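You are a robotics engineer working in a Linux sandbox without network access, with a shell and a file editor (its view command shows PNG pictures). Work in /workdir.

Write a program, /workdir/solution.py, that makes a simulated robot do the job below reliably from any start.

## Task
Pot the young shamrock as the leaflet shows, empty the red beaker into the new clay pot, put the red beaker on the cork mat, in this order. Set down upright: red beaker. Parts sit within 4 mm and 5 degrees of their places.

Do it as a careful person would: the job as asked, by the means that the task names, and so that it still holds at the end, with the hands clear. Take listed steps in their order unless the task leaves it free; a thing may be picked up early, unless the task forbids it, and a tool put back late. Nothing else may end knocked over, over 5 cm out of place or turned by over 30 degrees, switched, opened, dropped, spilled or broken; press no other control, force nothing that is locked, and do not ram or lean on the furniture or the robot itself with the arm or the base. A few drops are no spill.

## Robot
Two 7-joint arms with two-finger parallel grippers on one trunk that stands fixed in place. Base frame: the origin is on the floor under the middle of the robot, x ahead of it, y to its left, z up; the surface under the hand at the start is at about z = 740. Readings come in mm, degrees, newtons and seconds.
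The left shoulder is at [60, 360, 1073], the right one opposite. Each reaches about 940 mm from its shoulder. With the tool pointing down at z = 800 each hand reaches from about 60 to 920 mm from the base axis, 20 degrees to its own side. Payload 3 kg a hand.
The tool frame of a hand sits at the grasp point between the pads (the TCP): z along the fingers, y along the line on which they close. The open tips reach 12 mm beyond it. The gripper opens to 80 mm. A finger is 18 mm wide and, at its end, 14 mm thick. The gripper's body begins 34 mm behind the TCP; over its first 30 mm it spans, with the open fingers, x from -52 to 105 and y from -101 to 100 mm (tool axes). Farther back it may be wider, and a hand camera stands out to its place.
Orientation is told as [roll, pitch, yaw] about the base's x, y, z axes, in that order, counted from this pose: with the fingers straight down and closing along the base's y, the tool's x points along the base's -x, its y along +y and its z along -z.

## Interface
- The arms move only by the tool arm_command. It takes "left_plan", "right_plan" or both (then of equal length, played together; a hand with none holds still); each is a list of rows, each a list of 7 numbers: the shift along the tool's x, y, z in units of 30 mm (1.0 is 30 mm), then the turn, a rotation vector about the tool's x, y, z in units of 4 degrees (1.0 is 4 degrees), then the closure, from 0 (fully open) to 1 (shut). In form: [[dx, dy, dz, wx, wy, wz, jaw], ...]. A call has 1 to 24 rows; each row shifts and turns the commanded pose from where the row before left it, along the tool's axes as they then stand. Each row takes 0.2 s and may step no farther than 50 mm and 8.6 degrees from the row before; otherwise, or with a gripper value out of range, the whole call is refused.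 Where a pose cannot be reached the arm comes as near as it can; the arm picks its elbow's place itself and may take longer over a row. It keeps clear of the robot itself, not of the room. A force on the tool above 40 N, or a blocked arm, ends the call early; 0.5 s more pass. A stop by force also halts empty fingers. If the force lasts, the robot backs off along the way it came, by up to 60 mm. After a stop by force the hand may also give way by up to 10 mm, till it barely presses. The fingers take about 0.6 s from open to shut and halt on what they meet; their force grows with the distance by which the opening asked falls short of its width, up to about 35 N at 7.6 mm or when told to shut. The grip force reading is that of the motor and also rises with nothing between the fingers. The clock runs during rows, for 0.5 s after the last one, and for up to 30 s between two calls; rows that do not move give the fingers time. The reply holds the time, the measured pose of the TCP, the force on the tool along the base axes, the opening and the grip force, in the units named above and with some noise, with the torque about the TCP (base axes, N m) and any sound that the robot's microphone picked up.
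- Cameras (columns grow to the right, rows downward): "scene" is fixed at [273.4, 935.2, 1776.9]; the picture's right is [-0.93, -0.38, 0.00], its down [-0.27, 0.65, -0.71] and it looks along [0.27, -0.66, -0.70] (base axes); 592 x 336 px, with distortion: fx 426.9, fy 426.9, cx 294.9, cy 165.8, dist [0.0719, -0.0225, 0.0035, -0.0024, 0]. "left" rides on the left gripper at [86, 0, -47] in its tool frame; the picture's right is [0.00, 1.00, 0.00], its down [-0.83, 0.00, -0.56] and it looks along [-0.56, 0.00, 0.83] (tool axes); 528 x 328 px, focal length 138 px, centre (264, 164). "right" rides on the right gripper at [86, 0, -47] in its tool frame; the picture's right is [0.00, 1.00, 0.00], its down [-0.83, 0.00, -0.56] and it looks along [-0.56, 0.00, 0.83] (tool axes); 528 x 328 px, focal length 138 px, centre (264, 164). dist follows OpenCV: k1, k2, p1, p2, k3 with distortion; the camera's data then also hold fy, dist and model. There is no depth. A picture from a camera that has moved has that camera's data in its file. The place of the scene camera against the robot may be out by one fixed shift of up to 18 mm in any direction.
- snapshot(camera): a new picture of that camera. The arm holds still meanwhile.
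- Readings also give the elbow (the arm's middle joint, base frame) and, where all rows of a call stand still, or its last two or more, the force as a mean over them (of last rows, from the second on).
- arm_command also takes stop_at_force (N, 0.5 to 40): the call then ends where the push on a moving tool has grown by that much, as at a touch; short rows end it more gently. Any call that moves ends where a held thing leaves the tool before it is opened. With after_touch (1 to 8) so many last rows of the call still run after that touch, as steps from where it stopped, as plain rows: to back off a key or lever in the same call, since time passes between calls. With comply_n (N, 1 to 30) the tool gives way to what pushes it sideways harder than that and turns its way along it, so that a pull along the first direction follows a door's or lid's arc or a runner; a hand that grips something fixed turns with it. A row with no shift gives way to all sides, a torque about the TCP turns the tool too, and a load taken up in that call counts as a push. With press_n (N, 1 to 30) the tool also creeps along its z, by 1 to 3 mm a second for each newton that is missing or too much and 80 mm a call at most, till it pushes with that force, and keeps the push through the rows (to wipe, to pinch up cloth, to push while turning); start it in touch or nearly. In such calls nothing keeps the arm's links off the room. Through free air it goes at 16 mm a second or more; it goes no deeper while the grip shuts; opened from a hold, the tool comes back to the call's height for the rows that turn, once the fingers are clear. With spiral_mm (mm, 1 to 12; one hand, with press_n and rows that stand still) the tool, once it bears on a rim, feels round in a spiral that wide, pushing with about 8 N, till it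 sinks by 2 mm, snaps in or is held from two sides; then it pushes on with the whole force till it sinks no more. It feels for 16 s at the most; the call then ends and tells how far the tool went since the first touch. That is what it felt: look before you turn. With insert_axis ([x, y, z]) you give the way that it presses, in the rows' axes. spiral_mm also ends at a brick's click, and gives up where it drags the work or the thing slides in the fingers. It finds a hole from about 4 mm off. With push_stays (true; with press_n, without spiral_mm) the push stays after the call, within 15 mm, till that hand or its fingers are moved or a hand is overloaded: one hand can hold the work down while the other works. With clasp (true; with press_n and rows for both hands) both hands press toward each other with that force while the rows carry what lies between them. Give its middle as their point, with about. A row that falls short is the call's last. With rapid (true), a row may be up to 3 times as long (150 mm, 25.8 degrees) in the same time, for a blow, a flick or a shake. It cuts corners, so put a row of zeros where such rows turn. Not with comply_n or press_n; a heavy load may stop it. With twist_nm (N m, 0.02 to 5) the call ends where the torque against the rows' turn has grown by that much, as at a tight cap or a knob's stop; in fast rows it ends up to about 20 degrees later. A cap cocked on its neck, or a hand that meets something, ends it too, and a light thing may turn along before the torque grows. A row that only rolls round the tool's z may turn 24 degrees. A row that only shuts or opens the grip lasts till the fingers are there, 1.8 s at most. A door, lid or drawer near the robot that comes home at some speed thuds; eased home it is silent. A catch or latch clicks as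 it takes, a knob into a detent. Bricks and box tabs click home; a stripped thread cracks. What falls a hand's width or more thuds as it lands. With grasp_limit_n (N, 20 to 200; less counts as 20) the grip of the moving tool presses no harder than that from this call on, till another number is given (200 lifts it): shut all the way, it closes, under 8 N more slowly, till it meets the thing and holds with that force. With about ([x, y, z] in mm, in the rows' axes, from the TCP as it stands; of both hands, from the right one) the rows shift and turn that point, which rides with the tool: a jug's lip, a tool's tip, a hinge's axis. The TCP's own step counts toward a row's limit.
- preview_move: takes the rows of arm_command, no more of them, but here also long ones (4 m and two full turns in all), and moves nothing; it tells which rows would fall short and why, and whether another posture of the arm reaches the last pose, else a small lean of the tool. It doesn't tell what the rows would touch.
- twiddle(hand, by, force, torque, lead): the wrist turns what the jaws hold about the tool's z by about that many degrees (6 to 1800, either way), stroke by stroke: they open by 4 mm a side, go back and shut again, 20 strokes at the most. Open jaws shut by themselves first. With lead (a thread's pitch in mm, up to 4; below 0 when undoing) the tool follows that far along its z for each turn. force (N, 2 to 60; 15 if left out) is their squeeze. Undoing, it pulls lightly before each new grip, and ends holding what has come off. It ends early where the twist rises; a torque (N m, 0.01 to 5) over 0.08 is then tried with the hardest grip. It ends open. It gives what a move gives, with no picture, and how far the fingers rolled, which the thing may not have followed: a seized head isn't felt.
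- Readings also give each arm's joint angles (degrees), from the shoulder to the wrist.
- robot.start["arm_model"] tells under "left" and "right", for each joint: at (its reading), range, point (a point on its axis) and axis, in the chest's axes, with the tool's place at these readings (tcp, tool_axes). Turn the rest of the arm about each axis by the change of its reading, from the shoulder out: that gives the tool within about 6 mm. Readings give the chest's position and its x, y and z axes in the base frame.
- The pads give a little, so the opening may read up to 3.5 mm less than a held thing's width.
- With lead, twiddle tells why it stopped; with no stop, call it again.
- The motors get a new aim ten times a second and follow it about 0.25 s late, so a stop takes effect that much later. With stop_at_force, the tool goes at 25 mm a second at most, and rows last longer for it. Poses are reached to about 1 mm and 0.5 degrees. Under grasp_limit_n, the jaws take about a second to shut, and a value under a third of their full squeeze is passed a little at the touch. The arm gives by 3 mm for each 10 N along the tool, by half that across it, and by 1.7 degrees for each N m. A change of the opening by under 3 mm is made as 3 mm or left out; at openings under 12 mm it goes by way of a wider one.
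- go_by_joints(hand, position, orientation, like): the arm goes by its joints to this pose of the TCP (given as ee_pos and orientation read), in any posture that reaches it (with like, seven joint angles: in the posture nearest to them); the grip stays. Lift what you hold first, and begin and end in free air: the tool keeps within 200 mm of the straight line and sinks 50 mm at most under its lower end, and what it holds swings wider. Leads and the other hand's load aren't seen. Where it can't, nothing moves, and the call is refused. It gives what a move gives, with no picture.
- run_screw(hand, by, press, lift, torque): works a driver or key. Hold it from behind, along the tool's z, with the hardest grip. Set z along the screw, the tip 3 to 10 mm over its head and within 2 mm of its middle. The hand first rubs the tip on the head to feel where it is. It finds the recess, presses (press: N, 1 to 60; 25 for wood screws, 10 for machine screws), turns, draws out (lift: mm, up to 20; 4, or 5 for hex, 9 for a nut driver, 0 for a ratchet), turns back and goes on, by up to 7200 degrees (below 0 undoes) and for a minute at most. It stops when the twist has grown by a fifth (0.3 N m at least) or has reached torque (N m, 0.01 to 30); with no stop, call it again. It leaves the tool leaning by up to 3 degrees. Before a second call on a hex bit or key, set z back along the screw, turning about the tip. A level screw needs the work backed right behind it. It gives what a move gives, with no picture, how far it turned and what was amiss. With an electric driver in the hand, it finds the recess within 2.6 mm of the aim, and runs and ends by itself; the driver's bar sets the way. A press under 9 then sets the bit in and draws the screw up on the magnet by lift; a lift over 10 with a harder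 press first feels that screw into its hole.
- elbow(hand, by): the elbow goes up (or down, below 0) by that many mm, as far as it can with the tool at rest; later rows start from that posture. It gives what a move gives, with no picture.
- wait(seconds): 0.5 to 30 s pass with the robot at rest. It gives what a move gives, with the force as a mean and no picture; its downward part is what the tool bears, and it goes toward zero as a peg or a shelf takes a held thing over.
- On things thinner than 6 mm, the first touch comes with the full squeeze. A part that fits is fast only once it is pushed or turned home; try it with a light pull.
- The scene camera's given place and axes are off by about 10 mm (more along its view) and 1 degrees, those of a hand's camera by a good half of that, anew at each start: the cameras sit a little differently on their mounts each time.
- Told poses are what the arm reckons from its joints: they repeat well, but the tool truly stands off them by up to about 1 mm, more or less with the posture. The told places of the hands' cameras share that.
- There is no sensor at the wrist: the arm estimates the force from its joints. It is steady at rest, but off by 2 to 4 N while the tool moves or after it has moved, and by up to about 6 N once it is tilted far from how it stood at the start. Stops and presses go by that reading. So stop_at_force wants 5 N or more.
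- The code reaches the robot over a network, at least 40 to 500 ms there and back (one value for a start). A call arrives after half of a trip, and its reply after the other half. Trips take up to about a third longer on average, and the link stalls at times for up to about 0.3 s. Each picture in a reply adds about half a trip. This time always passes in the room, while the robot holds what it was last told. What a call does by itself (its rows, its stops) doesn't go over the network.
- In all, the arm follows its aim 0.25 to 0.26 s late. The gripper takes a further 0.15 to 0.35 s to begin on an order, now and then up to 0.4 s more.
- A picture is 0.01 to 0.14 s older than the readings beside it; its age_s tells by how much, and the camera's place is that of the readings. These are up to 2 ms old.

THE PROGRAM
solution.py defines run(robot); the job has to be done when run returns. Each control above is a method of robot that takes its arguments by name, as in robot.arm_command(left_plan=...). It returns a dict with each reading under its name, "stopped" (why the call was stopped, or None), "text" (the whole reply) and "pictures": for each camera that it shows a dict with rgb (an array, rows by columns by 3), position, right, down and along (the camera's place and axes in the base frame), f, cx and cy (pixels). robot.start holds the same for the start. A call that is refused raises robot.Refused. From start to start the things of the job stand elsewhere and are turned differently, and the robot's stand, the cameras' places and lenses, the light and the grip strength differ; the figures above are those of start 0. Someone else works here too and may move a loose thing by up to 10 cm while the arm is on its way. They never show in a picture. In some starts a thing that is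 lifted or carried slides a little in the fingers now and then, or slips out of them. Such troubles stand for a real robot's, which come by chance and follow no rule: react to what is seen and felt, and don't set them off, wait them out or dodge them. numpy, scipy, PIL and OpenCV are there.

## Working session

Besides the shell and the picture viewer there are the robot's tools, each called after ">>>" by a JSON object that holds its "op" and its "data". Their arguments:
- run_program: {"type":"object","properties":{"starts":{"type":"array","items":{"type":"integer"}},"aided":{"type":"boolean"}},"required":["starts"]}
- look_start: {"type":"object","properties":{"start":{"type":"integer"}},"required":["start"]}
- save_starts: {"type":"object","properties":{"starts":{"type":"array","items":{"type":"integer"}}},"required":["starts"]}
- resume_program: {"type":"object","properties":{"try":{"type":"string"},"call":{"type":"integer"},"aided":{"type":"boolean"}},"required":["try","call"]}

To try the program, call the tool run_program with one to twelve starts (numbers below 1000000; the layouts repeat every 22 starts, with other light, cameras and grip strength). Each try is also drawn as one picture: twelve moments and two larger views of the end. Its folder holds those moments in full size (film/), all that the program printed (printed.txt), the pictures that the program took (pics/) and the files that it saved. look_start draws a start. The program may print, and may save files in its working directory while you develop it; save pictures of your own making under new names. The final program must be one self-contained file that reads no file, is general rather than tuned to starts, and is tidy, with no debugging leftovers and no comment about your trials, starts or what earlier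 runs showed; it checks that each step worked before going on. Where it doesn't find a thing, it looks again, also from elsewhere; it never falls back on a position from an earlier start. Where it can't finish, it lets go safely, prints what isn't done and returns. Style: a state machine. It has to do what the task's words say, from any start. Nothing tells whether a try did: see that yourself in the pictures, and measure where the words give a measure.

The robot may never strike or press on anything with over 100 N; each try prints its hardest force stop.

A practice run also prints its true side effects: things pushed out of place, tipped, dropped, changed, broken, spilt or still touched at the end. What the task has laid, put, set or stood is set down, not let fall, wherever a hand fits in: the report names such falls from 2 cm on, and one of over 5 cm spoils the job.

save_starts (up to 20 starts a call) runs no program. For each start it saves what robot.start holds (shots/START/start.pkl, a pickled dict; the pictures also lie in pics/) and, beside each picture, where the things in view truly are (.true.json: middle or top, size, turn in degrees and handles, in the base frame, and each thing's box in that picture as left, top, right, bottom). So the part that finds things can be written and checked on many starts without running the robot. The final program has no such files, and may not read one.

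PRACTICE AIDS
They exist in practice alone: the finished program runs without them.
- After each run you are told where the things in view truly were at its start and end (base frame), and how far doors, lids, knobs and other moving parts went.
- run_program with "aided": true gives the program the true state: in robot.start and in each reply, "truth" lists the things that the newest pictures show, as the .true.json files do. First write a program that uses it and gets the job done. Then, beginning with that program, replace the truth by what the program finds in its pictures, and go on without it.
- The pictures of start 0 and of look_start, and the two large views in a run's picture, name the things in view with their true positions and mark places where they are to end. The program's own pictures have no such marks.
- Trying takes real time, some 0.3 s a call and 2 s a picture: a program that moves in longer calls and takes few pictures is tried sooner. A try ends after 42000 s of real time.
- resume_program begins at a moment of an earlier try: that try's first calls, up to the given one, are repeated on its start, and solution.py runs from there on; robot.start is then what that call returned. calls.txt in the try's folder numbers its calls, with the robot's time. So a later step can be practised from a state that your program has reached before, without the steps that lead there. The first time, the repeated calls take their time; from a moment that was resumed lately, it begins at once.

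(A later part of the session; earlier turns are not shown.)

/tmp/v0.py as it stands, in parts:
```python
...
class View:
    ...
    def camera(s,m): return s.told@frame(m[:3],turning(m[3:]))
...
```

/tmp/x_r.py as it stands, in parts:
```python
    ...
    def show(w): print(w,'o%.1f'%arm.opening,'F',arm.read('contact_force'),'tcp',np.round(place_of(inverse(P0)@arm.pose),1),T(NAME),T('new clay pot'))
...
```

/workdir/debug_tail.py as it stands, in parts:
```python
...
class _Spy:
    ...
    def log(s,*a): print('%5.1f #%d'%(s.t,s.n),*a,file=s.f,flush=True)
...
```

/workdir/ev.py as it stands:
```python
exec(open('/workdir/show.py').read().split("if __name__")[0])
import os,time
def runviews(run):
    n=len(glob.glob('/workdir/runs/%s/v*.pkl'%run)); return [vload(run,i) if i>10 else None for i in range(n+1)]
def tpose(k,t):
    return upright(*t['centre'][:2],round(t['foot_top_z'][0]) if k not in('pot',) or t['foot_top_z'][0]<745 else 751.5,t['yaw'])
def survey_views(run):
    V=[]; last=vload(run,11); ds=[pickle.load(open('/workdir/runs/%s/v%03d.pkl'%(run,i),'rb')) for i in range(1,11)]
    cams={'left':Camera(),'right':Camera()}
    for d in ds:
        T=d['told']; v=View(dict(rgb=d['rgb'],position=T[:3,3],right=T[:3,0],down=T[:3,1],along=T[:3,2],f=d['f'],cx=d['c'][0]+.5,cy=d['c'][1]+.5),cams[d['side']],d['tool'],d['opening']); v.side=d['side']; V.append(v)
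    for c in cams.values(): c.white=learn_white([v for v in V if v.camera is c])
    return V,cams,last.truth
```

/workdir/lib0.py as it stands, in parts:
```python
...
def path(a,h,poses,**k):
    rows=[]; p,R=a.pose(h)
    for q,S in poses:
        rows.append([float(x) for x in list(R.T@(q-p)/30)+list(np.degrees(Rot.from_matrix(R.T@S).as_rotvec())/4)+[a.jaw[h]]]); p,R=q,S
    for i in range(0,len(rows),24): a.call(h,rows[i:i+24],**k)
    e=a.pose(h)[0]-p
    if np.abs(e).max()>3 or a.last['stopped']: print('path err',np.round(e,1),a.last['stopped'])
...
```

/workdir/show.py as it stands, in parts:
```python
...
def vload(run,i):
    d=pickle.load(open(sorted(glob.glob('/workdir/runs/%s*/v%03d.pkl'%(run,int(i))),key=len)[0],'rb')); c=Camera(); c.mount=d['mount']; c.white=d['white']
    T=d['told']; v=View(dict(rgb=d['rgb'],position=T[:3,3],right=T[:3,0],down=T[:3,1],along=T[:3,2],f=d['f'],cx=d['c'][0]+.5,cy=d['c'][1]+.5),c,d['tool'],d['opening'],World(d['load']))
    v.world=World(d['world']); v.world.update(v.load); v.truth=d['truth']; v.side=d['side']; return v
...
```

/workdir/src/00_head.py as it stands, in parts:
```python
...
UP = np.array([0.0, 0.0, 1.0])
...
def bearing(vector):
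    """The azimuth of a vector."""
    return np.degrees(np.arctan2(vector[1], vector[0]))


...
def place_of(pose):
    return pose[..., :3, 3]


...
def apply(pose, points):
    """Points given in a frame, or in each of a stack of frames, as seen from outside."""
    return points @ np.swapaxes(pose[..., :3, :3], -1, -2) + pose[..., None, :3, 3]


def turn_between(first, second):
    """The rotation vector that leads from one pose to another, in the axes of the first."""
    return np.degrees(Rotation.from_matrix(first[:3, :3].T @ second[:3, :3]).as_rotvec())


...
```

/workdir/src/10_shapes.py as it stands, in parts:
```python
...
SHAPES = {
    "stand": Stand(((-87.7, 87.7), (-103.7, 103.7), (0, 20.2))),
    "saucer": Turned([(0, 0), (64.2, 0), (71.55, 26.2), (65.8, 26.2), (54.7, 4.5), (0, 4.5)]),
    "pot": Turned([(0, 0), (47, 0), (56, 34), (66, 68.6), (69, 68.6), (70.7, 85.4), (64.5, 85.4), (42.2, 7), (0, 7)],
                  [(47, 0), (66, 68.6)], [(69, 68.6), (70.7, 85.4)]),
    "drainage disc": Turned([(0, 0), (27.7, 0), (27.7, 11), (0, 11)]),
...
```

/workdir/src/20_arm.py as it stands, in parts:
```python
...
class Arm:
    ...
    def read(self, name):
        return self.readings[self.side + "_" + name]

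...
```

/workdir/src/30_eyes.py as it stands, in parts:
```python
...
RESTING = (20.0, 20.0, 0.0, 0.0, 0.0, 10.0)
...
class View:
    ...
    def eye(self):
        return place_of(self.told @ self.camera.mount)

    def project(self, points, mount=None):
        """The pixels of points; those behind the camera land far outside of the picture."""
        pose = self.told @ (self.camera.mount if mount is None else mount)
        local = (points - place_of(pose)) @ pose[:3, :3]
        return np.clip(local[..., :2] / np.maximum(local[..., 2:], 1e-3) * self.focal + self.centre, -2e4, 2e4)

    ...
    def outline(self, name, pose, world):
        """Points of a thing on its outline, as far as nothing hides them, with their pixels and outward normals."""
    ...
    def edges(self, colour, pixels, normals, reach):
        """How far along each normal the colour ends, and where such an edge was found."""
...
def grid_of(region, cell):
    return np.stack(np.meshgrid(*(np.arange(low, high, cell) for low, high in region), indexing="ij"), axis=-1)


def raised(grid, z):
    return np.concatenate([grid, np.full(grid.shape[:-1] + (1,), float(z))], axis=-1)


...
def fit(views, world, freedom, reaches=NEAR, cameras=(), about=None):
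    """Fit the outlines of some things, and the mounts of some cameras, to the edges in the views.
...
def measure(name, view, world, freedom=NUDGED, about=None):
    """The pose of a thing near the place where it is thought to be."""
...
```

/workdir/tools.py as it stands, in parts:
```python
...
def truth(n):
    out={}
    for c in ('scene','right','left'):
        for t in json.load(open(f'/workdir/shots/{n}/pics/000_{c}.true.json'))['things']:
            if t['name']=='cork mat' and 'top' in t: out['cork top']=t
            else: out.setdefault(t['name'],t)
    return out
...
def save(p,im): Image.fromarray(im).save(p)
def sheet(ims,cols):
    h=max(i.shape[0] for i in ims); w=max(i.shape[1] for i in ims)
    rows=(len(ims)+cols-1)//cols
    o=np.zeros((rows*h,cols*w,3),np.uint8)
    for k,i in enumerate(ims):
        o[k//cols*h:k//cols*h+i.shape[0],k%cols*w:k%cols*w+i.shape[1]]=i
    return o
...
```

```bash
cd /workdir; cat /tmp/st1.py; echo ------; cat /tmp/st2.py; echo -----; python3 /tmp/st1.py 081 085 087; python3 /tmp/st2.py 081 085 087; cat show.py
```

```text
import re,glob,sys,numpy as np,collections
R=collections.defaultdict(list)
for f in sum([sorted(glob.glob('/workdir/runs/%s*/log.txt'%p)) for p in sys.argv[1:]],[]):
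    step=None; state=''
    for l in open(f):
        m=re.search(r'choose == ([\w ]+): ([\w ]+?) (left|right)',l)
        if m: step,name=m[1],m[2]; state='pick' ; aside='ASIDE' in l; continue
        if 'grasp open' in l: state='carry'
        if 'set_down' in l and 'check' in l: state='check'
        m=re.search(r'(confirm|examine) v\d+ ([\w ]+?) True (?:s?([\d.]+)\S*) e\(([-\d.]+),([-\d.]+),([-\d.]+)',l)
        if m and step: R[(m[1][:4],state,m[2],name if m[2]!=name else '')].append([float(m[k]) for k in (4,5,3)])
        m=re.search(r'weigh_up v\d+ True o\S+ priore\(([-\d.]+),([-\d.]+).*? s([\d.]+)/\d+ e\(([-\d.]+),([-\d.]+)',l)
        if m and state=='carry': R[('held',state,name,'')].append([float(m[k]) for k in ((4,5,3) if float(m[3])>.55 else (1,2,3))])
        m=re.search(r'REL (\w+) g\d+ o\S+ t\d+ (\S+) (\S+) \S+ > (\S+) (\S+)',l)
        if m and not aside: R[('rel0','',name,'')].append([float(m[2]),float(m[3]),0]); R[('shift','',name,'')].append([float(m[4])-float(m[2]),float(m[5])-float(m[3]),0])
for k in sorted(R):
    a=np.array(R[k]); d=np.hypot(a[:,0],a[:,1])
    if len(a)>2: print('%-50s n%3d mean %5.1f %5.1f rms %.1f %.1f max %.1f sup %.2f/%.2f'%(' '.join(k),len(a),*a[:,:2].mean(0),*np.sqrt((a[:,:2]**2).mean(0)),d.max(),np.median(a[:,2]),a[:,2].min()))
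------
import re,glob,sys,numpy as np,collections
R=collections.defaultdict(list); E=r'e\(([-\d.]+),([-\d.]+)'
for f in sum([sorted(glob.glob('/workdir/runs/%s*/log.txt'%p)) for p in sys.argv[1:]],[]):
    held=None; st=None; n=f.split('start')[1].split('/')[0]; last=None
    for l in open(f):
        m=re.search(r'choose == ([\w ]+): ([\w ]+?) (left|right)',l)
        if m: name=m[2]; last=None
        m=re.search(r'weigh_up v(\d+) True o\S+ prior'+E+r'.*? s([\d.]+)/\d+ '+E,l)
        if m: held=(m[1],np.array([float(m[k]) for k in ((5,6) if float(m[4])>.55 else (2,3))]),float(m[4]))
        m=re.search(r'confirm v(\d+) (\w+) True s([\d.]+)/\d+ '+E,l)
        if m:
            e=np.array([float(m[4]),float(m[5])])
            if held and held[0]==m[1]: last=(*(held[1]-e),n,m[1],held[2])
            if m[2]=='stand': st=(m[1],e)
        if 'REL' in l and last and name!='beaker': R['aim '+name].append(last); last=None
        m=re.search(r'examine v(\d+) ([\w ]+?) True s?([\d.]+)\S* '+E,l)
        if m and st and st[0]==m[1]: R['check '+m[2]].append((*(np.array([float(m[4]),float(m[5])])-st[1]),n,m[1],float(m[3])))
for k in sorted(R):
    a=np.array([x[:2] for x in R[k]]); d=np.hypot(*a.T)
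    print('%-20s n%d mean %.1f %.1f rms %.2f %.2f'%(k,len(a),*a.mean(0),*np.sqrt((a**2).mean(0))),' '.join('%s:v%s(%.1f,%.1f)s%.2f'%(*R[k][i][2:4],*a[i],R[k][i][4]) for i in np.argsort(-d)[:4]))
-----
conf carry pot coir disc                           n 21 mean  -0.2  -0.2 rms 0.8 0.8 max 2.1 sup 0.99/0.88
conf carry pot drainage disc                       n 25 mean  -0.5  -0.3 rms 0.9 0.9 max 1.9 sup 0.99/0.90
conf carry pot shamrock                            n 24 mean  -0.1  -0.6 rms 0.7 1.0 max 2.0 sup 0.98/0.85
conf carry saucer pot                              n 22 mean  -0.2   0.0 rms 0.6 0.6 max 1.7 sup 1.00/1.00
conf carry stand label                             n 19 mean  -0.2  -0.0 rms 0.7 0.7 max 3.0 sup 1.00/0.94
conf carry stand saucer                            n 23 mean  -0.1  -0.2 rms 0.7 0.7 max 2.0 sup 1.00/0.96
conf check mat beaker                              n 17 mean   0.2  -0.4 rms 0.6 0.7 max 1.6 sup 0.97/0.91
conf check stand coir disc                         n 17 mean   0.0  -0.2 rms 0.7 0.9 max 2.5 sup 0.99/0.98
conf check stand drainage disc                     n 18 mean   0.1  -0.4 rms 0.7 0.9 max 2.5 sup 1.00/0.95
conf check stand label                             n 17 mean   0.1   0.2 rms 0.8 0.6 max 1.9 sup 1.00/0.98
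conf check stand pot                               n 19 mean   0.2  -0.3 rms 0.7 0.8 max 2.5 sup 0.99/0.96
conf check stand saucer                            n 18 mean   0.2  -0.3 rms 0.8 0.8 max 2.4 sup 1.00/0.99
conf check stand shamrock                          n 19 mean   0.3  -0.4 rms 0.9 1.0 max 2.9 sup 1.00/0.99
conf pick beaker                                   n168 mean  -0.4  -0.2 rms 0.8 0.8 max 2.9 sup 0.95/0.00
conf pick coir disc                                n 74 mean   0.2  -0.2 rms 0.6 0.9 max 2.0 sup 1.00/0.94
conf pick drainage disc                            n 68 mean   0.7  -0.1 rms 1.6 1.5 max 5.6 sup 0.88/0.60
conf pick label                                    n 51 mean   0.2  -0.2 rms 0.7 0.6 max 1.8 sup 0.99/0.76
conf pick pot                                      n 60 mean  -0.1  -0.2 rms 0.5 0.6 max 1.6 sup 0.93/0.74
conf pick saucer                                   n 57 mean   0.4  -0.5 rms 0.8 0.8 max 2.1 sup 0.97/0.80
conf pick shamrock                                 n 76 mean  -0.1  -0.2 rms 0.5 0.7 max 1.7 sup 0.94/0.65
conf pick stand                                    n  6 mean  -0.4  -0.8 rms 0.5 1.0 max 1.6 sup 1.00/0.94
exam check beaker                                  n 21 mean   0.3  -0.4 rms 0.6 0.7 max 1.5 sup 0.81/0.69
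exam check coir disc                               n 23 mean   0.0  -0.4 rms 0.5 0.9 max 2.2 sup 1.00/0.88
exam check drainage disc                           n 22 mean   0.1  -0.6 rms 0.6 0.9 max 2.2 sup 0.85/0.69
exam check label                                   n 17 mean  -0.2   0.2 rms 0.8 0.8 max 2.6 sup 0.98/0.96
exam check pot                                     n 20 mean  -0.6  -0.2 rms 1.0 0.7 max 2.2 sup 0.93/0.82
exam check saucer                                  n 18 mean   0.3  -0.3 rms 0.7 0.7 max 1.5 sup 1.00/1.00
exam check shamrock                                n 20 mean  -0.4  -0.5 rms 0.9 1.2 max 2.4 sup 0.96/0.92
held carry beaker                                  n 57 mean   0.2  -0.0 rms 0.9 0.7 max 2.7 sup 0.92/0.00
held carry coir disc                               n 29 mean   0.2  -0.2 rms 1.0 0.9 max 3.3 sup 0.97/0.54
held carry drainage disc                           n 29 mean  -0.4  -0.1 rms 1.0 0.8 max 2.3 sup 0.96/0.53
held carry label                                   n 19 mean   0.4  -0.1 rms 0.9 0.9 max 3.1 sup 0.91/0.72
held carry pot                                     n 23 mean  -0.3  -0.1 rms 0.8 0.6 max 2.4 sup 0.92/0.77
held carry saucer                                  n 23 mean  -0.1  -0.0 rms 0.5 0.7 max 1.6 sup 0.93/0.84
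held carry shamrock                                n 25 mean   0.2  -0.5 rms 1.0 1.0 max 3.4 sup 0.86/0.59
rel0  beaker                                       n 18 mean  -0.6  -0.0 rms 1.1 1.0 max 2.6 sup 0.00/0.00
rel0  coir disc                                    n 17 mean   0.4   0.4 rms 1.3 0.8 max 2.9 sup 0.00/0.00
rel0  drainage disc                                n 18 mean   0.4   0.1 rms 1.1 0.9 max 2.2 sup 0.00/0.00
rel0  label                                        n 17 mean  -0.4   0.1 rms 1.0 0.6 max 2.3 sup 0.00/0.00
rel0  pot                                          n 19 mean  -0.5   0.1 rms 0.9 1.1 max 2.8 sup 0.00/0.00
rel0  saucer                                       n 18 mean   0.1  -0.0 rms 0.8 0.6 max 1.8 sup 0.00/0.00
rel0  shamrock                                     n 19 mean   0.1   0.3 rms 1.2 1.5 max 5.0 sup 0.00/0.00
shift  beaker                                      n 18 mean  -1.2   0.1 rms 2.0 1.3 max 6.7 sup 0.00/0.00
shift  coir disc                                   n 17 mean   0.3  -0.4 rms 1.8 1.0 max 5.0 sup 0.00/0.00
shift  drainage disc                               n 18 mean  -1.1  -0.2 rms 2.6 1.5 max 8.2 sup 0.00/0.00
shift  label                                       n 17 mean   0.0   0.1 rms 0.0 0.2 max 1.0 sup 0.00/0.00
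shift  pot                                         n 19 mean   0.1   0.1 rms 0.4 0.6 max 2.3 sup 0.00/0.00
shift  saucer                                      n 18 mean   0.1  -0.5 rms 0.4 0.9 max 2.2 sup 0.00/0.00
shift  shamrock                                    n 19 mean  -0.1  -0.3 rms 0.6 1.2 max 3.0 sup 0.00/0.00
aim coir disc        n17 mean 0.2 0.2 rms 0.74 0.74 1:v38(-1.7,2.1)s0.99 2:v36(0.5,1.2)s0.71 6:v50(-1.1,0.5)s1.00 0:v39(0.3,-1.0)s0.62
aim drainage disc    n18 mean -0.1 0.2 rms 0.56 0.63 0:v32(1.2,-1.2)s0.56 2:v29(1.1,1.0)s0.53 5:v49(-1.1,0.1)s0.90 10:v29(-0.3,0.9)s0.97
aim label            n17 mean 0.5 -0.1 rms 0.99 0.48 14:v59(2.0,0.4)s0.91 12:v56(1.8,0.0)s0.90 6:v64(1.4,-0.6)s0.72 4:v48(1.4,0.3)s0.95
aim pot              n19 mean -0.2 -0.1 rms 0.50 0.48 2:v23(-0.6,-1.1)s0.85 13:v22(-0.9,-0.5)s0.90 7:v25(-0.9,-0.2)s0.92 10:v31(-0.9,-0.2)s0.86
aim saucer           n18 mean -0.1 0.2 rms 0.68 0.48 3:v16(-1.3,-0.3)s0.96 12:v23(1.2,0.3)s0.96 13:v16(-0.8,0.8)s0.97 11:v16(-0.1,1.0)s0.84
aim shamrock         n19 mean 0.4 0.0 rms 0.87 0.53 10:v47(2.1,-0.3)s0.59 15:v54(1.9,-0.2)s0.91 13:v53(0.9,0.9)s0.69 12:v49(1.2,-0.1)s0.93
check coir disc      n17 mean -0.1 -0.1 rms 0.57 0.41 10:v41(-1.4,-0.4)s0.88 2:v37(-1.0,-0.1)s0.96 10:v58(-0.7,-0.7)s1.00 9:v42(0.9,-0.4)s1.00
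check drainage disc  n18 mean -0.1 -0.2 rms 0.48 0.47 10:v44(-0.9,-1.0)s0.86 0:v33(0.7,-0.9)s0.90 10:v30(-0.6,-0.7)s0.69 2:v30(-0.9,0.0)s0.80
check label          n17 mean -0.3 -0.0 rms 0.68 0.57 2:v55(-1.5,0.7)s1.00 12:v57(0.5,1.4)s0.96 14:v60(1.0,0.1)s1.00 0:v52(-1.0,-0.1)s0.98
check pot            n19 mean -0.9 0.1 rms 1.06 0.49 5:v32(-1.8,0.7)s0.91 10:v24(-1.9,-0.3)s0.92 10:v32(-1.6,-0.2)s0.94 14:v23(-1.4,0.7)s0.87
check saucer         n18 mean 0.1 0.0 rms 0.39 0.55 4:v18(0.8,-0.8)s1.00 8:v17(0.9,0.6)s1.00 15:v17(0.1,1.0)s1.00 10:v18(-0.4,-0.9)s1.00
check shamrock       n19 mean -0.7 -0.1 rms 0.90 0.60 10:v48(-1.7,-1.0)s0.97 10:v55(-1.3,-0.9)s0.97 14:v54(-1.4,0.5)s0.97 8:v56(-1.2,-0.5)s0.95
# show.py run  v1:name[,name] v2:... -> tmp/a.png
import sys,glob,pickle; sys.path.insert(0,'/workdir')
for m in sorted(glob.glob('/workdir/src/*.py')): exec(open(m).read())
from tools import up,save,sheet
def vload(run,i):
    d=pickle.load(open(sorted(glob.glob('/workdir/runs/%s*/v%03d.pkl'%(run,int(i))),key=len)[0],'rb')); c=Camera(); c.mount=d['mount']; c.white=d['white']
    T=d['told']; v=View(dict(rgb=d['rgb'],position=T[:3,3],right=T[:3,0],down=T[:3,1],along=T[:3,2],f=d['f'],cx=d['c'][0]+.5,cy=d['c'][1]+.5),c,d['tool'],d['opening'],World(d['load']))
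    v.world=World(d['world']); v.world.update(v.load); v.truth=d['truth']; v.side=d['side']; return v
def overlay(v,W,names,k=2,crop=None):
    im=up(np.clip((v.rgb/255)**.75*255,0,255).astype(np.uint8),k).copy(); allu=[]
    for n in names:
        X,u,N=v.outline(n,W[n],W if n not in v.load else v.load); s,ok=v.edges(n,u,N,1.5); allu.append(v.project(apply(W[n],SHAPES[n].skin)))
        for p,o,t in zip(u,ok,s): cv2.circle(im,tuple(np.rint((p+.5)*k-.5).astype(int).tolist()),0 if k<3 else 1,(0,255,0) if o and abs(t)<.9 else (255,0,255),-1)
    if crop and allu:
        c=np.clip(np.median(allu[0],axis=0),crop,(528-crop,328-crop)).astype(int); im=im[(c[1]-crop)*k:(c[1]+crop)*k,(c[0]-crop)*k:(c[0]+crop)*k]
    return np.ascontiguousarray(im[::-1,::-1])
ALIAS={k[:4]:k for k in SHAPES}
if __name__=='__main__':
    ims=[]; k=1; crop=None; cols=3
    for a in sys.argv[1:]:
        if a.startswith('k='): k=int(a[2:])
        elif a.startswith('crop='): crop=int(a[5:])
        elif a.startswith('cols='): cols=int(a[5:])
        elif '_' in a: run=a
        else:
            i,_,n=a.partition(':'); v=vload(run,i); ims.append(overlay(v,v.world,[ALIAS[x] for x in n.split(',') if x],k,crop))
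    save('/workdir/tmp/a.png',sheet(ims,min(cols,len(ims))))
```

```bash
cd /workdir; sed -n 100,104p runs/087_start13/calls.txt | cut -c1-600; ls runs/087_start13/pics | head -5; sed -n 1,60p runs/087_start13/log.txt | cut -c1-190
```

```text
100 228.2 s arm_command
101 228.5 s snapshot
102 234.0 s arm_command
103 234.4 s snapshot
104 235.9 s arm_command
000_left.json
000_left.png
000_right.json
000_right.png
000_scene.json
 59.3 #26 examine v11 shamrock True 0.96 e(0.2,-0.1,0.0 y-1) 
 59.3 #26 survey sauce(0.9,-0.5,0.1) pote(0.6,-0.7,-0.3) beake(0.0,-1.1,-0.1) stane(1.1,-0.4,0.1 y0) mate(-0.6,-1.3,-0.5 y-0) shame(0.2,-0.1,0.0 y-1) bloce(-0.0,-0.0,0.5) labee(-0.0,-0.0,-0.
 59.3 #26 choose == saucer: saucer right grip1 cost6  (2s cpu)
 72.8 #31 confirm v12 saucer True s0.96/218 e(0.4,0.0,0.1) 
 75.2 #33 confirm v13 saucer True s0.99/222 e(0.4,0.1,0.1) 
 77.8 #35 confirm v14 saucer True s0.87/215 e(0.6,-0.1,0.1) 
 82.9 #39 weigh_up v15 True o6.8 priore(-0.0,0.3,2.0 t1/3) s0.85/190 e(-0.6,0.9,0.6 t3/3) 
 82.9 #39 grasp open 6.8 -> carry intool [0.5 1.8 2.5] 
 88.4 #41 weigh_up v16 True o6.8 priore(-0.0,1.2,0.5 t1/1) s0.97/191 e(-0.2,0.9,0.5 t1/1) 
 88.4 #41 confirm v16 stand True s1.00/156 e(0.6,0.1,0.1 y0) 
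 96.2 #45 REL sauc g1 o6.8 t0 -0.0 -0.9 0.9 > -0.0 -0.9 -13.1
 96.2 #45 set_down -> check goal z760 TRUEMISS (0.7,1.1) z746 tilt0 
 99.5 #47 confirm v17 stand True s1.00/232 e(0.3,0.4,0.1 y0) 
 99.5 #47 examine v17 saucer True s1.00/218 e(0.5,0.1,-0.9) 
 99.5 #47 judge saucer TRUEMISS (0.7,1.1) z746 tilt0 todo 7  
 99.5 #47 choose == pot: pot right grip0 cost3  (0s cpu)
113.1 #52 confirm v18 pot True s1.00/240 e(0.2,-0.6,-0.3) 
115.5 #54 confirm v19 pot True s0.93/239 e(0.4,-0.5,-0.3) 
117.9 #56 confirm v20 pot True s0.80/243 e(0.2,-0.4,-0.3) 
123.0 #60 weigh_up v21 True o6.8 priore(-1.4,1.3,-0.2 t1/1) s0.91/221 e(-0.1,-0.2,-0.2 t1/1) 
123.0 #60 grasp open 6.8 -> carry intool [-2.8 -0.3 -0.2] 
126.5 #62 weigh_up v22 True o6.8 priore(-0.2,-0.8,0.4 t0/1) s0.90/221 e(-0.7,-0.7,0.5 t0/1) 
126.5 #62 confirm v22 saucer True s1.00/119 e(0.2,-0.2,-0.9) 
135.1 #66 REL pot g0 o6.8 t0 0.5 0.7 0.8 > 1.0 2.1 0.8
135.1 #66 set_down -> check goal z752 TRUEMISS (-1.1,2.4) z752 tilt0 
137.3 #68 confirm v23 stand True s0.96/158 e(0.6,-0.3,0.1 y0) 
137.3 #68 examine v23 pot True s0.93/238 e(-0.5,-0.7,-0.8) 
137.3 #68 judge pot TRUEMISS (-1.1,2.4) z752 tilt0 todo 6  
137.3 #68 choose == drainage disc: drainage disc left grip1 cost5 ASIDE [600. 120. 740.] (37s cpu)
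176.3 #72 confirm v24 drainage disc True s0.92/3600 e(2.1,-1.4,-0.5) 
179.3 #74 confirm v25 drainage disc True s0.87/3600 e(2.2,-1.0,-0.5) 
181.6 #76 confirm v26 drainage disc True s0.77/3600 e(2.1,-1.3,-0.5) 
187.1 #80 weigh_up v27 True o53.2 priore(0.2,-0.6,-0.2) s1.00/114 e(1.4,-0.7,0.6) 
187.1 #80 grasp open 53.2 -> carry intool [0.5 0.1 0.1] 
190.3 #82 weigh_up v28 True o53.2 priore(1.1,-2.2,0.4) s0.99/114 e(1.2,-2.0,0.3) 
194.5 #84    STOP arm_command stopped in row 7 (left hand): the force on the tool changed by as much as was asked; the c
199.8 #87 REL drai g1 o53.2 t0 1.4 1.4 0.5 > 2.1 0.7 0.5
199.8 #87 set_down -> check goal z740 TRUEMISS (-322.6,-173.5) z740 tilt0 
202.0 #89 examine v29 drainage disc True s0.91/3600 e(1.0,-2.0,-0.5) 
202.0 #89 judge drainage disc TRUEMISS (-322.6,-173.5) z740 tilt0 todo 6  
202.0 #89 choose == drainage disc: drainage disc right grip1 cost6  (6s cpu)
218.0 #93 confirm v30 drainage disc True s0.85/3600 e(1.2,0.1,-0.5) 
220.2 #95 confirm v31 drainage disc True s0.90/3600 e(0.7,0.2,-0.5) 
222.4 #97 confirm v32 drainage disc True s0.90/3600 e(0.9,0.6,-0.5) 
228.2 #101 weigh_up v33 True o53.6 priore(-0.4,-0.5,-0.5) s0.98/107 e(-0.1,-0.4,-0.3) 
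228.2 #101 grasp open 53.6 -> carry intool [-0.6  0.4 -0.9] 
234.0 #103 weigh_up v34 True o53.6 priore(-0.0,-0.3,-0.1 t9/9) s0.93/108 e(-0.4,-0.4,-0.1 t9/9) 
234.0 #103 confirm v34 pot True s0.96/171 e(0.0,-0.4,-0.8) 
245.3 #108 REL drai g1 o53.6 t9 0.9 -0.8 1.5 > -1.4 -0.7 -29.5
245.3 #108 set_down -> check goal z789 TRUEMISS (0.0,3.2) z759 tilt0 
256.6 #113 confirm v35 stand True s1.00/103 e(0.3,-0.2,0.1 y0) 
256.6 #113 examine v35 drainage disc True s0.79/3600 e(-0.3,-0.7,-0.5) 
256.6 #113 judge drainage disc TRUEMISS (0.0,3.2) z759 tilt0 todo 5  
256.6 #113 choose == coir disc: coir disc left grip0 cost7 ASIDE [640.  80. 740.] (14s cpu)
280.6 #117 confirm v36 coir disc True s1.00/117 e(1.4,-0.7,-1.0) 
282.9 #119 confirm v37 coir disc True s1.00/134 e(1.5,-1.3,-1.0) 
285.1 #121 confirm v38 coir disc True s1.00/158 e(1.2,-1.2,-1.0) 
291.0 #125 weigh_up v39 True o53.2 priore(0.4,-1.6,-0.6) s1.00/108 e(0.7,-1.2,0.4) 
291.0 #125 grasp open 53.2 -> carry intool [ 1.2  1.1 -1. ] 
299.9 #128 weigh_up v40 True o53.2 priore(-0.8,-1.6,0.3) s0.98/109 e(-0.6,-1.9,0.7) 
```

```bash
cd /workdir; cat bundle.py | head -70; cat /tmp/e4.py
```

```text
exec(open('/workdir/ev.py').read())
import scipy.sparse as sp, scipy.sparse.linalg as spl
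NM=['stand','mat','saucer','pot','beaker','drainage disc','coir disc','label']
ZS={'stand':[740],'mat':[740],'saucer':[740,746],'pot':[740,751.5],'beaker':[740,745.6],'drainage disc':[740,759],'coir disc':[740,771],'label':[747],'shamrock':[740,784]}
def tworld(v):
    W=World()
    for k,t in v.truth.items():
        if k=='leaflet': continue
        z=t['centre'][2]-{'shamrock':23,'drainage disc':5.7,'coir disc':6.5}.get(k,SHAPES[k].height/2)
        if k not in v.load:
            for zz in ZS.get(k,[740]):
                if abs(z-zz)<1.6: z=zz
        W[k]=upright(*t['centre'][:2],z,t['yaw'])
    return W
BIAS={'start3':{'left':(-.7,.9,-.63),'right':(.2,.8,1.15)},'start4':{'left':(-.58,.91,-.58),'right':(0,.54,.96)},'start7':{'left':(.48,-1.11,-.56),'right':(-.14,-.8,1.16)}}
def loadrun(run):
    fs=sorted(glob.glob('/workdir/runs/%s/v*.pkl'%run)); ref={}; V=[]; cams={}
    for f in fs[::-1]:
        v=vload(run,int(f[-7:-4])); v.i=int(f[-7:-4]); v.run=run
        v.camera=cams.setdefault(v.side,v.camera)
        if run[:3]=='038': b=BIAS[run[4:]][v.side]; v.tool=shifted(v.tool,-np.array(b)); v.told=shifted(v.told,-np.array(b))
        V.append(v)
    V=V[::-1]
    for v in V[:10]: v.truth={**V[10].truth,**v.truth}
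    for v in V: v.W=tworld(v)
    for c in cams.values(): c.survey=c.mount.copy(); c.off=np.zeros(3)
    return V,cams
def shape_basis(n,P):
    # returns dict param -> displacement (N,3) in the thing's frame
    out={}
    if isinstance(SHAPES[n],Turned):
        circ={'saucer':[(63.6,0),(71.6,26.2)],'pot':[(47,0),(66,68.6),(69,68.6),(70.7,85.4)],'beaker':[(25,0),(29,139.7)],'drainage disc':[(28,0),(28,11)],'coir disc':[(28,0),(28,12)],'shamrock':[(22,0),(27.5,46)]}[n]
        rad=unit(P*(1,1,0)); r=np.hypot(P[:,0],P[:,1])
        for a in range(0,len(circ),2):
            m=np.ones(len(P)) if len(circ)==2 else ((r>67.2)==(a==2))*1.0
            s=np.clip((P[:,2]-circ[a][1])/(circ[a+1][1]-circ[a][1]),0,1)
            for k,w in ((a,1-s),(a+1,s)):
                out['r%d'%k]=rad*(w*m)[:,None]
                if k: out['z%d'%k]=UP*(w*m)[:,None]
    else:
        h=SHAPES[n].hulls[0]; ext=h.max(0)
        out['x']=P*(1,0,0)/ext[0]; out['y']=P*(0,1,0)/ext[1]; out['z']=P*(0,0,1)/ext[2]
    return out
def bundle(runs,shapes=True,names=NM,reaches=(3,2,1.5),verbose=True):
    idx={}; prior=[]
    def col(key,s):
        if key not in idx: idx[key]=len(prior); prior.append(s)
        return idx[key]
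    val={}
    for reach in reaches:
        R=[];C=[];D=[];E=[];Wt=[];meta=[];n0=0
        for V,cams in runs:
            for v in V:
                for n in names:
                    if n not in v.W or v.truth[n]['tilt']>(7 if n=='shamrock' else 1): continue
                    C0=UP*23*(n=='shamrock'); ts=max(.7,v.truth[n]['tilt'])
                    key=(v.run,n,tuple(v.truth[n]['centre']),v.truth[n]['yaw'])+((v.i,) if n in v.load else ())
                    sig=[.35,.35,.35 if n in v.load else .02,ts if n in v.load else .01,ts if n in v.load else .01,.3]
                    d=np.array([val.get(key+(a,),0) for a in range(6)])
                    P=shifted(v.W[n],d[:3]-v.camera.off)@frame(C0,turning(d[3:]))@frame(-C0)
                    if np.linalg.norm(place_of(P)-v.eye)>420: continue
                    X,u,N=v.outline(n,P,v.W)
                    if len(X)<8: continue
                    Y=apply(P,X); zoom=np.maximum(1,v.focal/np.linalg.norm(Y-v.eye,axis=1))
                    s,ok=v.edges(n,u,N,reach*np.median(zoom))
                    if n=='shamrock': continue
                    if ok.sum()<8: continue
                    X,u,N,Y,s,zoom=[a[ok][::2] for a in (X,u,N,Y,s,zoom)]; T=v.told@v.camera.mount
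                    G=np.column_stack([np.sum((v.project(Y+.1*e)-u)*N,1)/.1 for e in np.eye(3)]); L=(Y-T[:3,3])@T[:3,:3]; Gl=G@T[:3,:3]
                    cols={}
# e4.py VARIANTFILE|- [cats] : offline fits with the priors that the runs had
import sys,glob,pickle,collections,os; sys.path.insert(0,'/workdir')
os.environ['OMP_NUM_THREADS']=os.environ['OPENBLAS_NUM_THREADS']='1'
exec(open('/workdir/show.py').read().split("if __name__")[0])
cv2.setNumThreads(1)
def centre(n,P): return apply(P,UP[None]*{'shamrock':23}.get(n,SHAPES[n].height/2))[0]
def listing():
    C=[]
    for d in sorted(glob.glob('/workdir/runs/0[456][428]_*')):
        r=d.split('/')[-1]
        if r[:3] not in('044','052','068'): continue
        for f in sorted(glob.glob(d+'/v*.pkl'))[10:]:
            i=int(f[-7:-4]); v=vload(r,i)
            for n in v.world:
                t=v.truth.get(n)
                if not t or n in('leaflet','block') or np.linalg.norm(centre(n,v.world[n])-t['centre'])>(12 if n in v.load else 7): continue
                rel=v.eye-place_of(v.world[n]); dist=np.linalg.norm(rel)
                if n in v.load: C.append(('held',r,i,n))
                elif t['tilt']>1 or n=='drainage disc': continue
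                elif not v.load and v.opening<79 and n in HANDLING and abs(v.opening-HANDLING[n].gap)<2 and v.world[n][2,3]<750 and np.linalg.norm(place_of(v.tool-v.world[n]))<(150 if n in('pot','stand','saucer') else 100) or not v.load and n in('shamrock','beaker') and dist<190 and v.world[n][2,3]<750 and np.linalg.norm(place_of(v.tool-v.world[n])[:2])<50: C.append(('appr',r,i,n))
                elif n=='shamrock': continue
                elif v.load:
                    k=next(iter(v.load))
                    if BEARERS.get(k)==n and np.linalg.norm(place_of(v.load[k]-v.world[n])[:2])<(100 if k=='label' else 25): C.append(('bearer',r,i,n))
                elif (n not in('saucer','coir disc') or np.linalg.norm(place_of(v.world[n]-v.world['shamrock' if n[0]=='c' else 'pot'])[:2])>30) and np.hypot(*rel[:2])<(25 if n in('stand','mat') else 6) and dist<330: C.append(('top',r,i,n))
    return C
def one(c):
    cat,r,i,n=c; v=vload(r,i)
    if cat=='held': res=measure(n,v,v.load,HANDLING[n].play,v.load[n] if n=='shamrock' else v.tool); P=v.load[n]
    else:
        P=v.world[n]; res=measure(n,v,v.world.without(*v.load),RESTING if cat=='top' and n not in('stand','mat') else NUDGED)
    t=v.truth[n]['centre']
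    return c,(centre(n,res.pose)-t)[:2],(centre(n,P)-t)[:2],res.support,res.count
def report(R,worst=3):
    G=collections.defaultdict(list)
    for x in R: G[x[0][0],x[0][3]].append(x)
    for k in sorted(G):
        g=G[k]; e=np.array([np.linalg.norm(x[1]) for x in g]); p=np.array([np.linalg.norm(x[2]) for x in g]); s=np.array([x[3] for x in g]); ok=(s>SURE)&(np.array([x[4] for x in g])>=FEW*(k[0]!='held')); u=np.where(ok,e,p)
        print('%-7s%-5s n%3d sure%3d sup %.2f rms fit %.2f prior %.2f used %.2f >2.5:%2d '%(k[0],k[1][:4],len(g),ok.sum(),s.mean(),np.sqrt(np.mean(e[ok]**2)) if ok.any() else 0,np.sqrt(np.mean(p**2)),np.sqrt(np.mean(u**2)),(u>2.5).sum()),' '.join('%s:%d=%.1f/%.2f'%(g[j][0][1].replace('_start','_'),g[j][0][2],u[j],s[j]) for j in np.argsort(-u)[:worst]))
    D={x[0]:x for x in R}; Q=collections.defaultdict(list)
    for c,x in D.items():
        y=D.get(('bearer',c[1],c[2],BEARERS.get(c[3]))) if c[0]=='held' else None
        if y: Q[c[3]].append((np.linalg.norm(x[1 if x[3]>SURE else 2]-y[1 if y[3]>SURE else 2]),c[1].replace('start',''),c[2]))
    for k,q in sorted(Q.items()): print('AIM',k[:4],len(q),'rms %.2f'%np.sqrt(np.mean([a[0]**2 for a in q])),' '.join('%.1f@%s:%d'%a for a in sorted(q)[::-1][:4]))
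if __name__=='__main__':
    if not os.path.exists('/workdir/tmp/e4.pkl'): pickle.dump(listing(),open('/workdir/tmp/e4.pkl','wb'))
    C=pickle.load(open('/workdir/tmp/e4.pkl','rb'))
    if sys.argv[1]!='-': exec(open(sys.argv[1]).read())
    if len(sys.argv)>2: C=[c for c in C if any(w in c[0]+':'+c[3] for w in sys.argv[2].split(','))]
    import multiprocessing as mp
    R=mp.Pool(2).map(one,C,4); report(R); pickle.dump(R,open('/workdir/tmp/e4_last.pkl','wb'))
```

```bash
cd /workdir; cat > /tmp/e5.py <<'E'
import sys,glob,pickle,collections,os,re; sys.path.insert(0,'/workdir')
os.environ['OMP_NUM_THREADS']=os.environ['OPENBLAS_NUM_THREADS']='1'
exec(open('/workdir/show.py').read().split("if __name__")[0])
cv2.setNumThreads(1)
def centre(n,P): return apply(P,UP[None]*{'shamrock':23}.get(n,SHAPES[n].height/2))[0]
def checks(pres=('068','081','085','087')):
    C=[]
    for p in pres:
      for d in sorted(glob.glob('/workdir/runs/%s_*'%p)):
        L=open(d+'/log.txt').read()
        for m in re.finditer(r'confirm v(\d+) stand True.*\n.*examine v\1 ([\w ]+?) True',L): C.append((d.split('/')[-1],int(m[1]),m[2]))
    return C
if __name__=='__main__':
  for r,i,n in checks():
    if n!='pot': continue
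    v=vload(r,i); s=measure('stand',v,v.world); p=measure('pot',v,v.world,RESTING); sa=measure('saucer',v,v.world)
    es=centre('stand',s.pose)-v.truth['stand']['centre']; ep=centre('pot',p.pose)-v.truth['pot']['centre']
    f=fit([v],v.world,{'pot':(20,20,3,0,0,0),'stand':(3,3,3,0,0,1)})
    print(r,i,v.side[0],'az %4.0f lean %3.0f'%(bearing(-v.tool[:3,0]),np.degrees(np.arcsin(v.tool[2,0]))),'eye',(v.eye-place_of(v.world['pot'])).round(),'d',(ep-es)[:2].round(1),'dz',round((f['pot'].pose-v.world['pot'])[2,3],1),round((f['stand'].pose-v.world['stand'])[2,3],1),'sup %.2f'%p.support,'mount',place_of(v.camera.mount).round(1),turn_between(np.eye(4),v.camera.mount).round(1))
E
python3 /tmp/e5.py
```

```text
068_start14 23 l az -160 lean  14 eye [ -2.  -4. 277.] d [-0.5  0.7] dz 1.1 0.6 sup 0.92 mount [ 1.9  2.5 -0.2] [ 0.   0.3 -0.1]
068_start15 26 l az  180 lean  28 eye [  6.   4. 279.] d [-2.1  0.4] dz 0.0 0.7 sup 0.92 mount [-4.  -4.8 -6. ] [-0.5  0.  -0.5]
068_start16 23 l az  180 lean  28 eye [ -7.  -1. 270.] d [ 0.  -0.6] dz 1.5 1.0 sup 0.95 mount [0.9 5.5 7.3] [-0.3  0.5  0.3]
068_start16 29 r az  140 lean  14 eye [ -1.  -1. 279.] d [-0.2  0.2] dz 1.0 0.8 sup 0.99 mount [ 1.3  2.3 -3.1] [-0.3  0.2  0.6]
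068_start17 23 l az -160 lean  14 eye [ -3.   0. 269.] d [0.3 0.1] dz 0.9 0.5 sup 0.89 mount [-1.5  1.2  5.1] [-0.2 -0.1  0.2]
068_start18 29 r az  140 lean  14 eye [  2.  -2. 276.] d [-0.1 -0.1] dz 1.2 1.0 sup 0.98 mount [ 0.5 -2.2 -2. ] [-0.1 -0.4 -0. ]
068_start19 23 l az -140 lean  14 eye [ -2.  -3. 274.] d [-0.7  0.4] dz 0.6 0.3 sup 0.87 mount [-0.5  1.6  4. ] [-0.2  0.6  0.3]
068_start20 29 l az   60 lean  14 eye [  3.  -1. 261.] d [-0.2  0.2] dz 0.3 0.4 sup 0.86 mount [-2.6 -4.8 13.2] [-0.1 -0.2  0. ]
068_start21 24 l az  180 lean  14 eye [ -3.  -1. 270.] d [0.2 0.4] dz 0.9 -0.1 sup 0.95 mount [0.4 0.7 5.4] [0.4 0.1 0. ]
081_start0 27 l az  180 lean  14 eye [ -1.   0. 278.] d [-0.3  0.1] dz 1.5 0.4 sup 0.95 mount [-1.   2.2 -2.3] [ 0.3 -0.3 -0.4]
081_start1 23 l az -180 lean  14 eye [ -9.   4. 269.] d [-0.5 -0.7] dz 0.8 0.1 sup 0.95 mount [-3.8  5.5  8.8] [-0.4  0.5 -0.2]
081_start2 24 l az -140 lean  14 eye [  2.   5. 281.] d [-1.4 -0.1] dz 1.1 1.0 sup 0.82 mount [-2.9 -1.1 -6.7] [-0.   0.2  0. ]
081_start3 24 l az -140 lean  28 eye [ -4.  -1. 282.] d [-0.8 -0.2] dz 0.9 0.2 sup 0.93 mount [-1.9  5.2 -6.1] [-0.3  0.8 -0.5]
081_start4 24 l az   40 lean  14 eye [ -1.   4. 270.] d [ 0.4 -0.6] dz 0.3 0.7 sup 0.92 mount [2.8 0.  5.6] [-0.6 -0.2  0.3]
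081_start5 32 r az  160 lean  14 eye [  1.  -3. 281.] d [-1.8  0.7] dz -1.0 0.5 sup 0.91 mount [ 1.8  0.1 -5.4] [-0.1  0.4  0.2]
081_start5 38 r az  160 lean  14 eye [  1.  -1. 280.] d [-0.3  0.1] dz 0.7 0.4 sup 0.94 mount [ 1.8  0.1 -5.4] [-0.1  0.4  0.2]
085_start10 24 l az -180 lean  28 eye [ -3.  -0. 284.] d [-1.8 -0.2] dz 1.7 0.1 sup 0.92 mount [ 0.9  3.3 -7.9] [-0.1  0.1  0.3]
085_start11 24 l az  180 lean  14 eye [ -6.  -3. 274.] d [-0.5  0.6] dz 1.3 0.1 sup 0.88 mount [3.6 4.6 4. ] [-0.2  0.5 -0.2]
085_start6 33 l az  160 lean  14 eye [ -0.   3. 276.] d [-0.   0.2] dz 0.6 0.0 sup 0.92 mount [-2.2  1.8  0.3] [ 0.2 -0.1  0.2]
085_start7 26 l az -160 lean  14 eye [ -7.   1. 275.] d [-1.   0.4] dz -1.0 -0.2 sup 0.89 mount [-2.9  4.7  1.6] [ 0.3 -0.2  0.4]
085_start8 23 l az -140 lean  14 eye [  3.   4. 272.] d [-0.7  0.8] dz 0.1 0.9 sup 0.83 mount [-2.1 -6.6  1. ] [-0.1 -0.1 -0.6]
085_start9 23 l az  -40 lean  14 eye [ -4.   1. 274.] d [-0.4 -0.2] dz 0.3 0.9 sup 0.97 mount [-1.5 -5.   0.4] [-0.  -0.  -0.2]
087_start10 32 l az -180 lean  28 eye [ -3.  -0. 283.] d [-1.6 -0.3] dz 1.7 -0.0 sup 0.94 mount [ 1.1  3.4 -7.8] [-0.1  0.   0.3]
087_start12 30 l az   60 lean  14 eye [ -3. -12. 286.] d [-0.2  0.6] dz 0.9 1.0 sup 0.95 mount [ -2.7  -7.  -13.5] [ 0.   0.4 -0.2]
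087_start13 23 r az -100 lean  14 eye [  0.  -1. 280.] d [-1.1 -0.4] dz 0.6 0.3 sup 0.93 mount [ 1.1  1.8 -4.4] [-0.  -0.2 -0.7]
087_start14 23 l az -160 lean  14 eye [ -1.  -4. 276.] d [-1.4  0.7] dz 1.1 0.8 sup 0.87 mount [ 1.8  2.6 -0.2] [ 0.1  0.3 -0.1]
087_start15 23 l az -180 lean  28 eye [  4.   5. 281.] d [-1.   0.7] dz -0.1 0.6 sup 0.93 mount [-4.3 -4.7 -5.9] [-0.5  0.  -0.5]
087_start8 23 l az -140 lean  14 eye [  2.   5. 272.] d [-1.4  0.2] dz -0.2 0.8 sup 0.86 mount [-2.2 -6.5  1. ] [-0.1 -0.1 -0.6]
```

```bash
cd /workdir; cat > /tmp/v5.py <<'E'
exec(open('/tmp/e5.py').read().split("if __name__=='__main__':\n  for r")[0])
ims=[]
for a in sys.argv[2:]:
    r,i=a.split(':'); v=vload(r,i); n=sys.argv[1]; P=measure(n,v,v.world,RESTING).pose; T=v.truth[n]['centre']
    # plan view at the height of the rim
    h=SHAPES[n].height; c=np.array([T[0],T[1],P[2,3]+h]); g=raised(grid_of([(c[0]-90,c[0]+90),(c[1]-90,c[1]+90)],.42),c[2])
    im=cv2.remap(np.clip((v.rgb/255)**.7*255,0,255).astype(np.uint8),v.project(g).astype(np.float32),None,cv2.INTER_CUBIC)
    X,u,N=v.outline(n,P,v.world); s,ok=v.edges(n,u,N,2); q=u+s[:,None]*N; M=v.told@v.camera.mount
    ray=np.column_stack([(q-v.centre)/v.focal,np.ones(len(q))])@M[:3,:3].T; Y=v.eye+ray*((c[2]-v.eye[2])/ray[:,2])[:,None]
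    for y,o in zip(Y[::2],ok[::2]):
        if o: cv2.circle(im,(int((y[1]-c[1]+90)/.42),int((y[0]-c[0]+90)/.42)),1,(0,255,0),-1)
    d=Y[ok]-c; az=np.degrees(np.arctan2(d[:,1],d[:,0]))%360; print(a,[round(float(np.median(np.hypot(*d[(az>=k)&(az<k+30),:2].T))),1) for k in range(0,360,30)])
    ims.append(np.ascontiguousarray(im[::-1,::-1]))
save('/workdir/tmp/a.png',sheet(ims,3))
E
python3 /tmp/v5.py pot 068_start15:26 085_start10:24 081_start5:32 087_start14:23 087_start8:23 081_start2:24 2>&1 | grep -v Warn
```

```text
068_start15:26 [69.6, 71.3, 71.4, 71.8, 71.8, 71.8, 71.6, 70.6, 70.7, 70.6, 69.0, 69.0]
085_start10:24 [69.6, 69.9, 70.7, 71.3, 71.9, 72.2, 71.0, 73.2, 73.0, 71.8, 71.0, 69.9]
081_start5:32 [68.0, 69.2, 69.3, 69.8, 70.6, 71.4, 72.1, 72.5, 72.2, 72.1, 69.3, 68.6]
087_start14:23 [70.3, 70.3, 70.1, 70.3, 71.0, 71.4, 71.8, 72.3, 72.0, 71.8, 69.4, 69.0]
087_start8:23 [68.5, 69.9, 69.7, 70.4, 71.0, 72.0, 72.6, 72.6, 72.1, 72.1, 69.6, 68.8]
081_start2:24 [70.7, 71.4, 70.4, 69.6, 70.2, 68.5, 69.0, 72.2, 73.1, 73.2, 71.9, 71.1]
```

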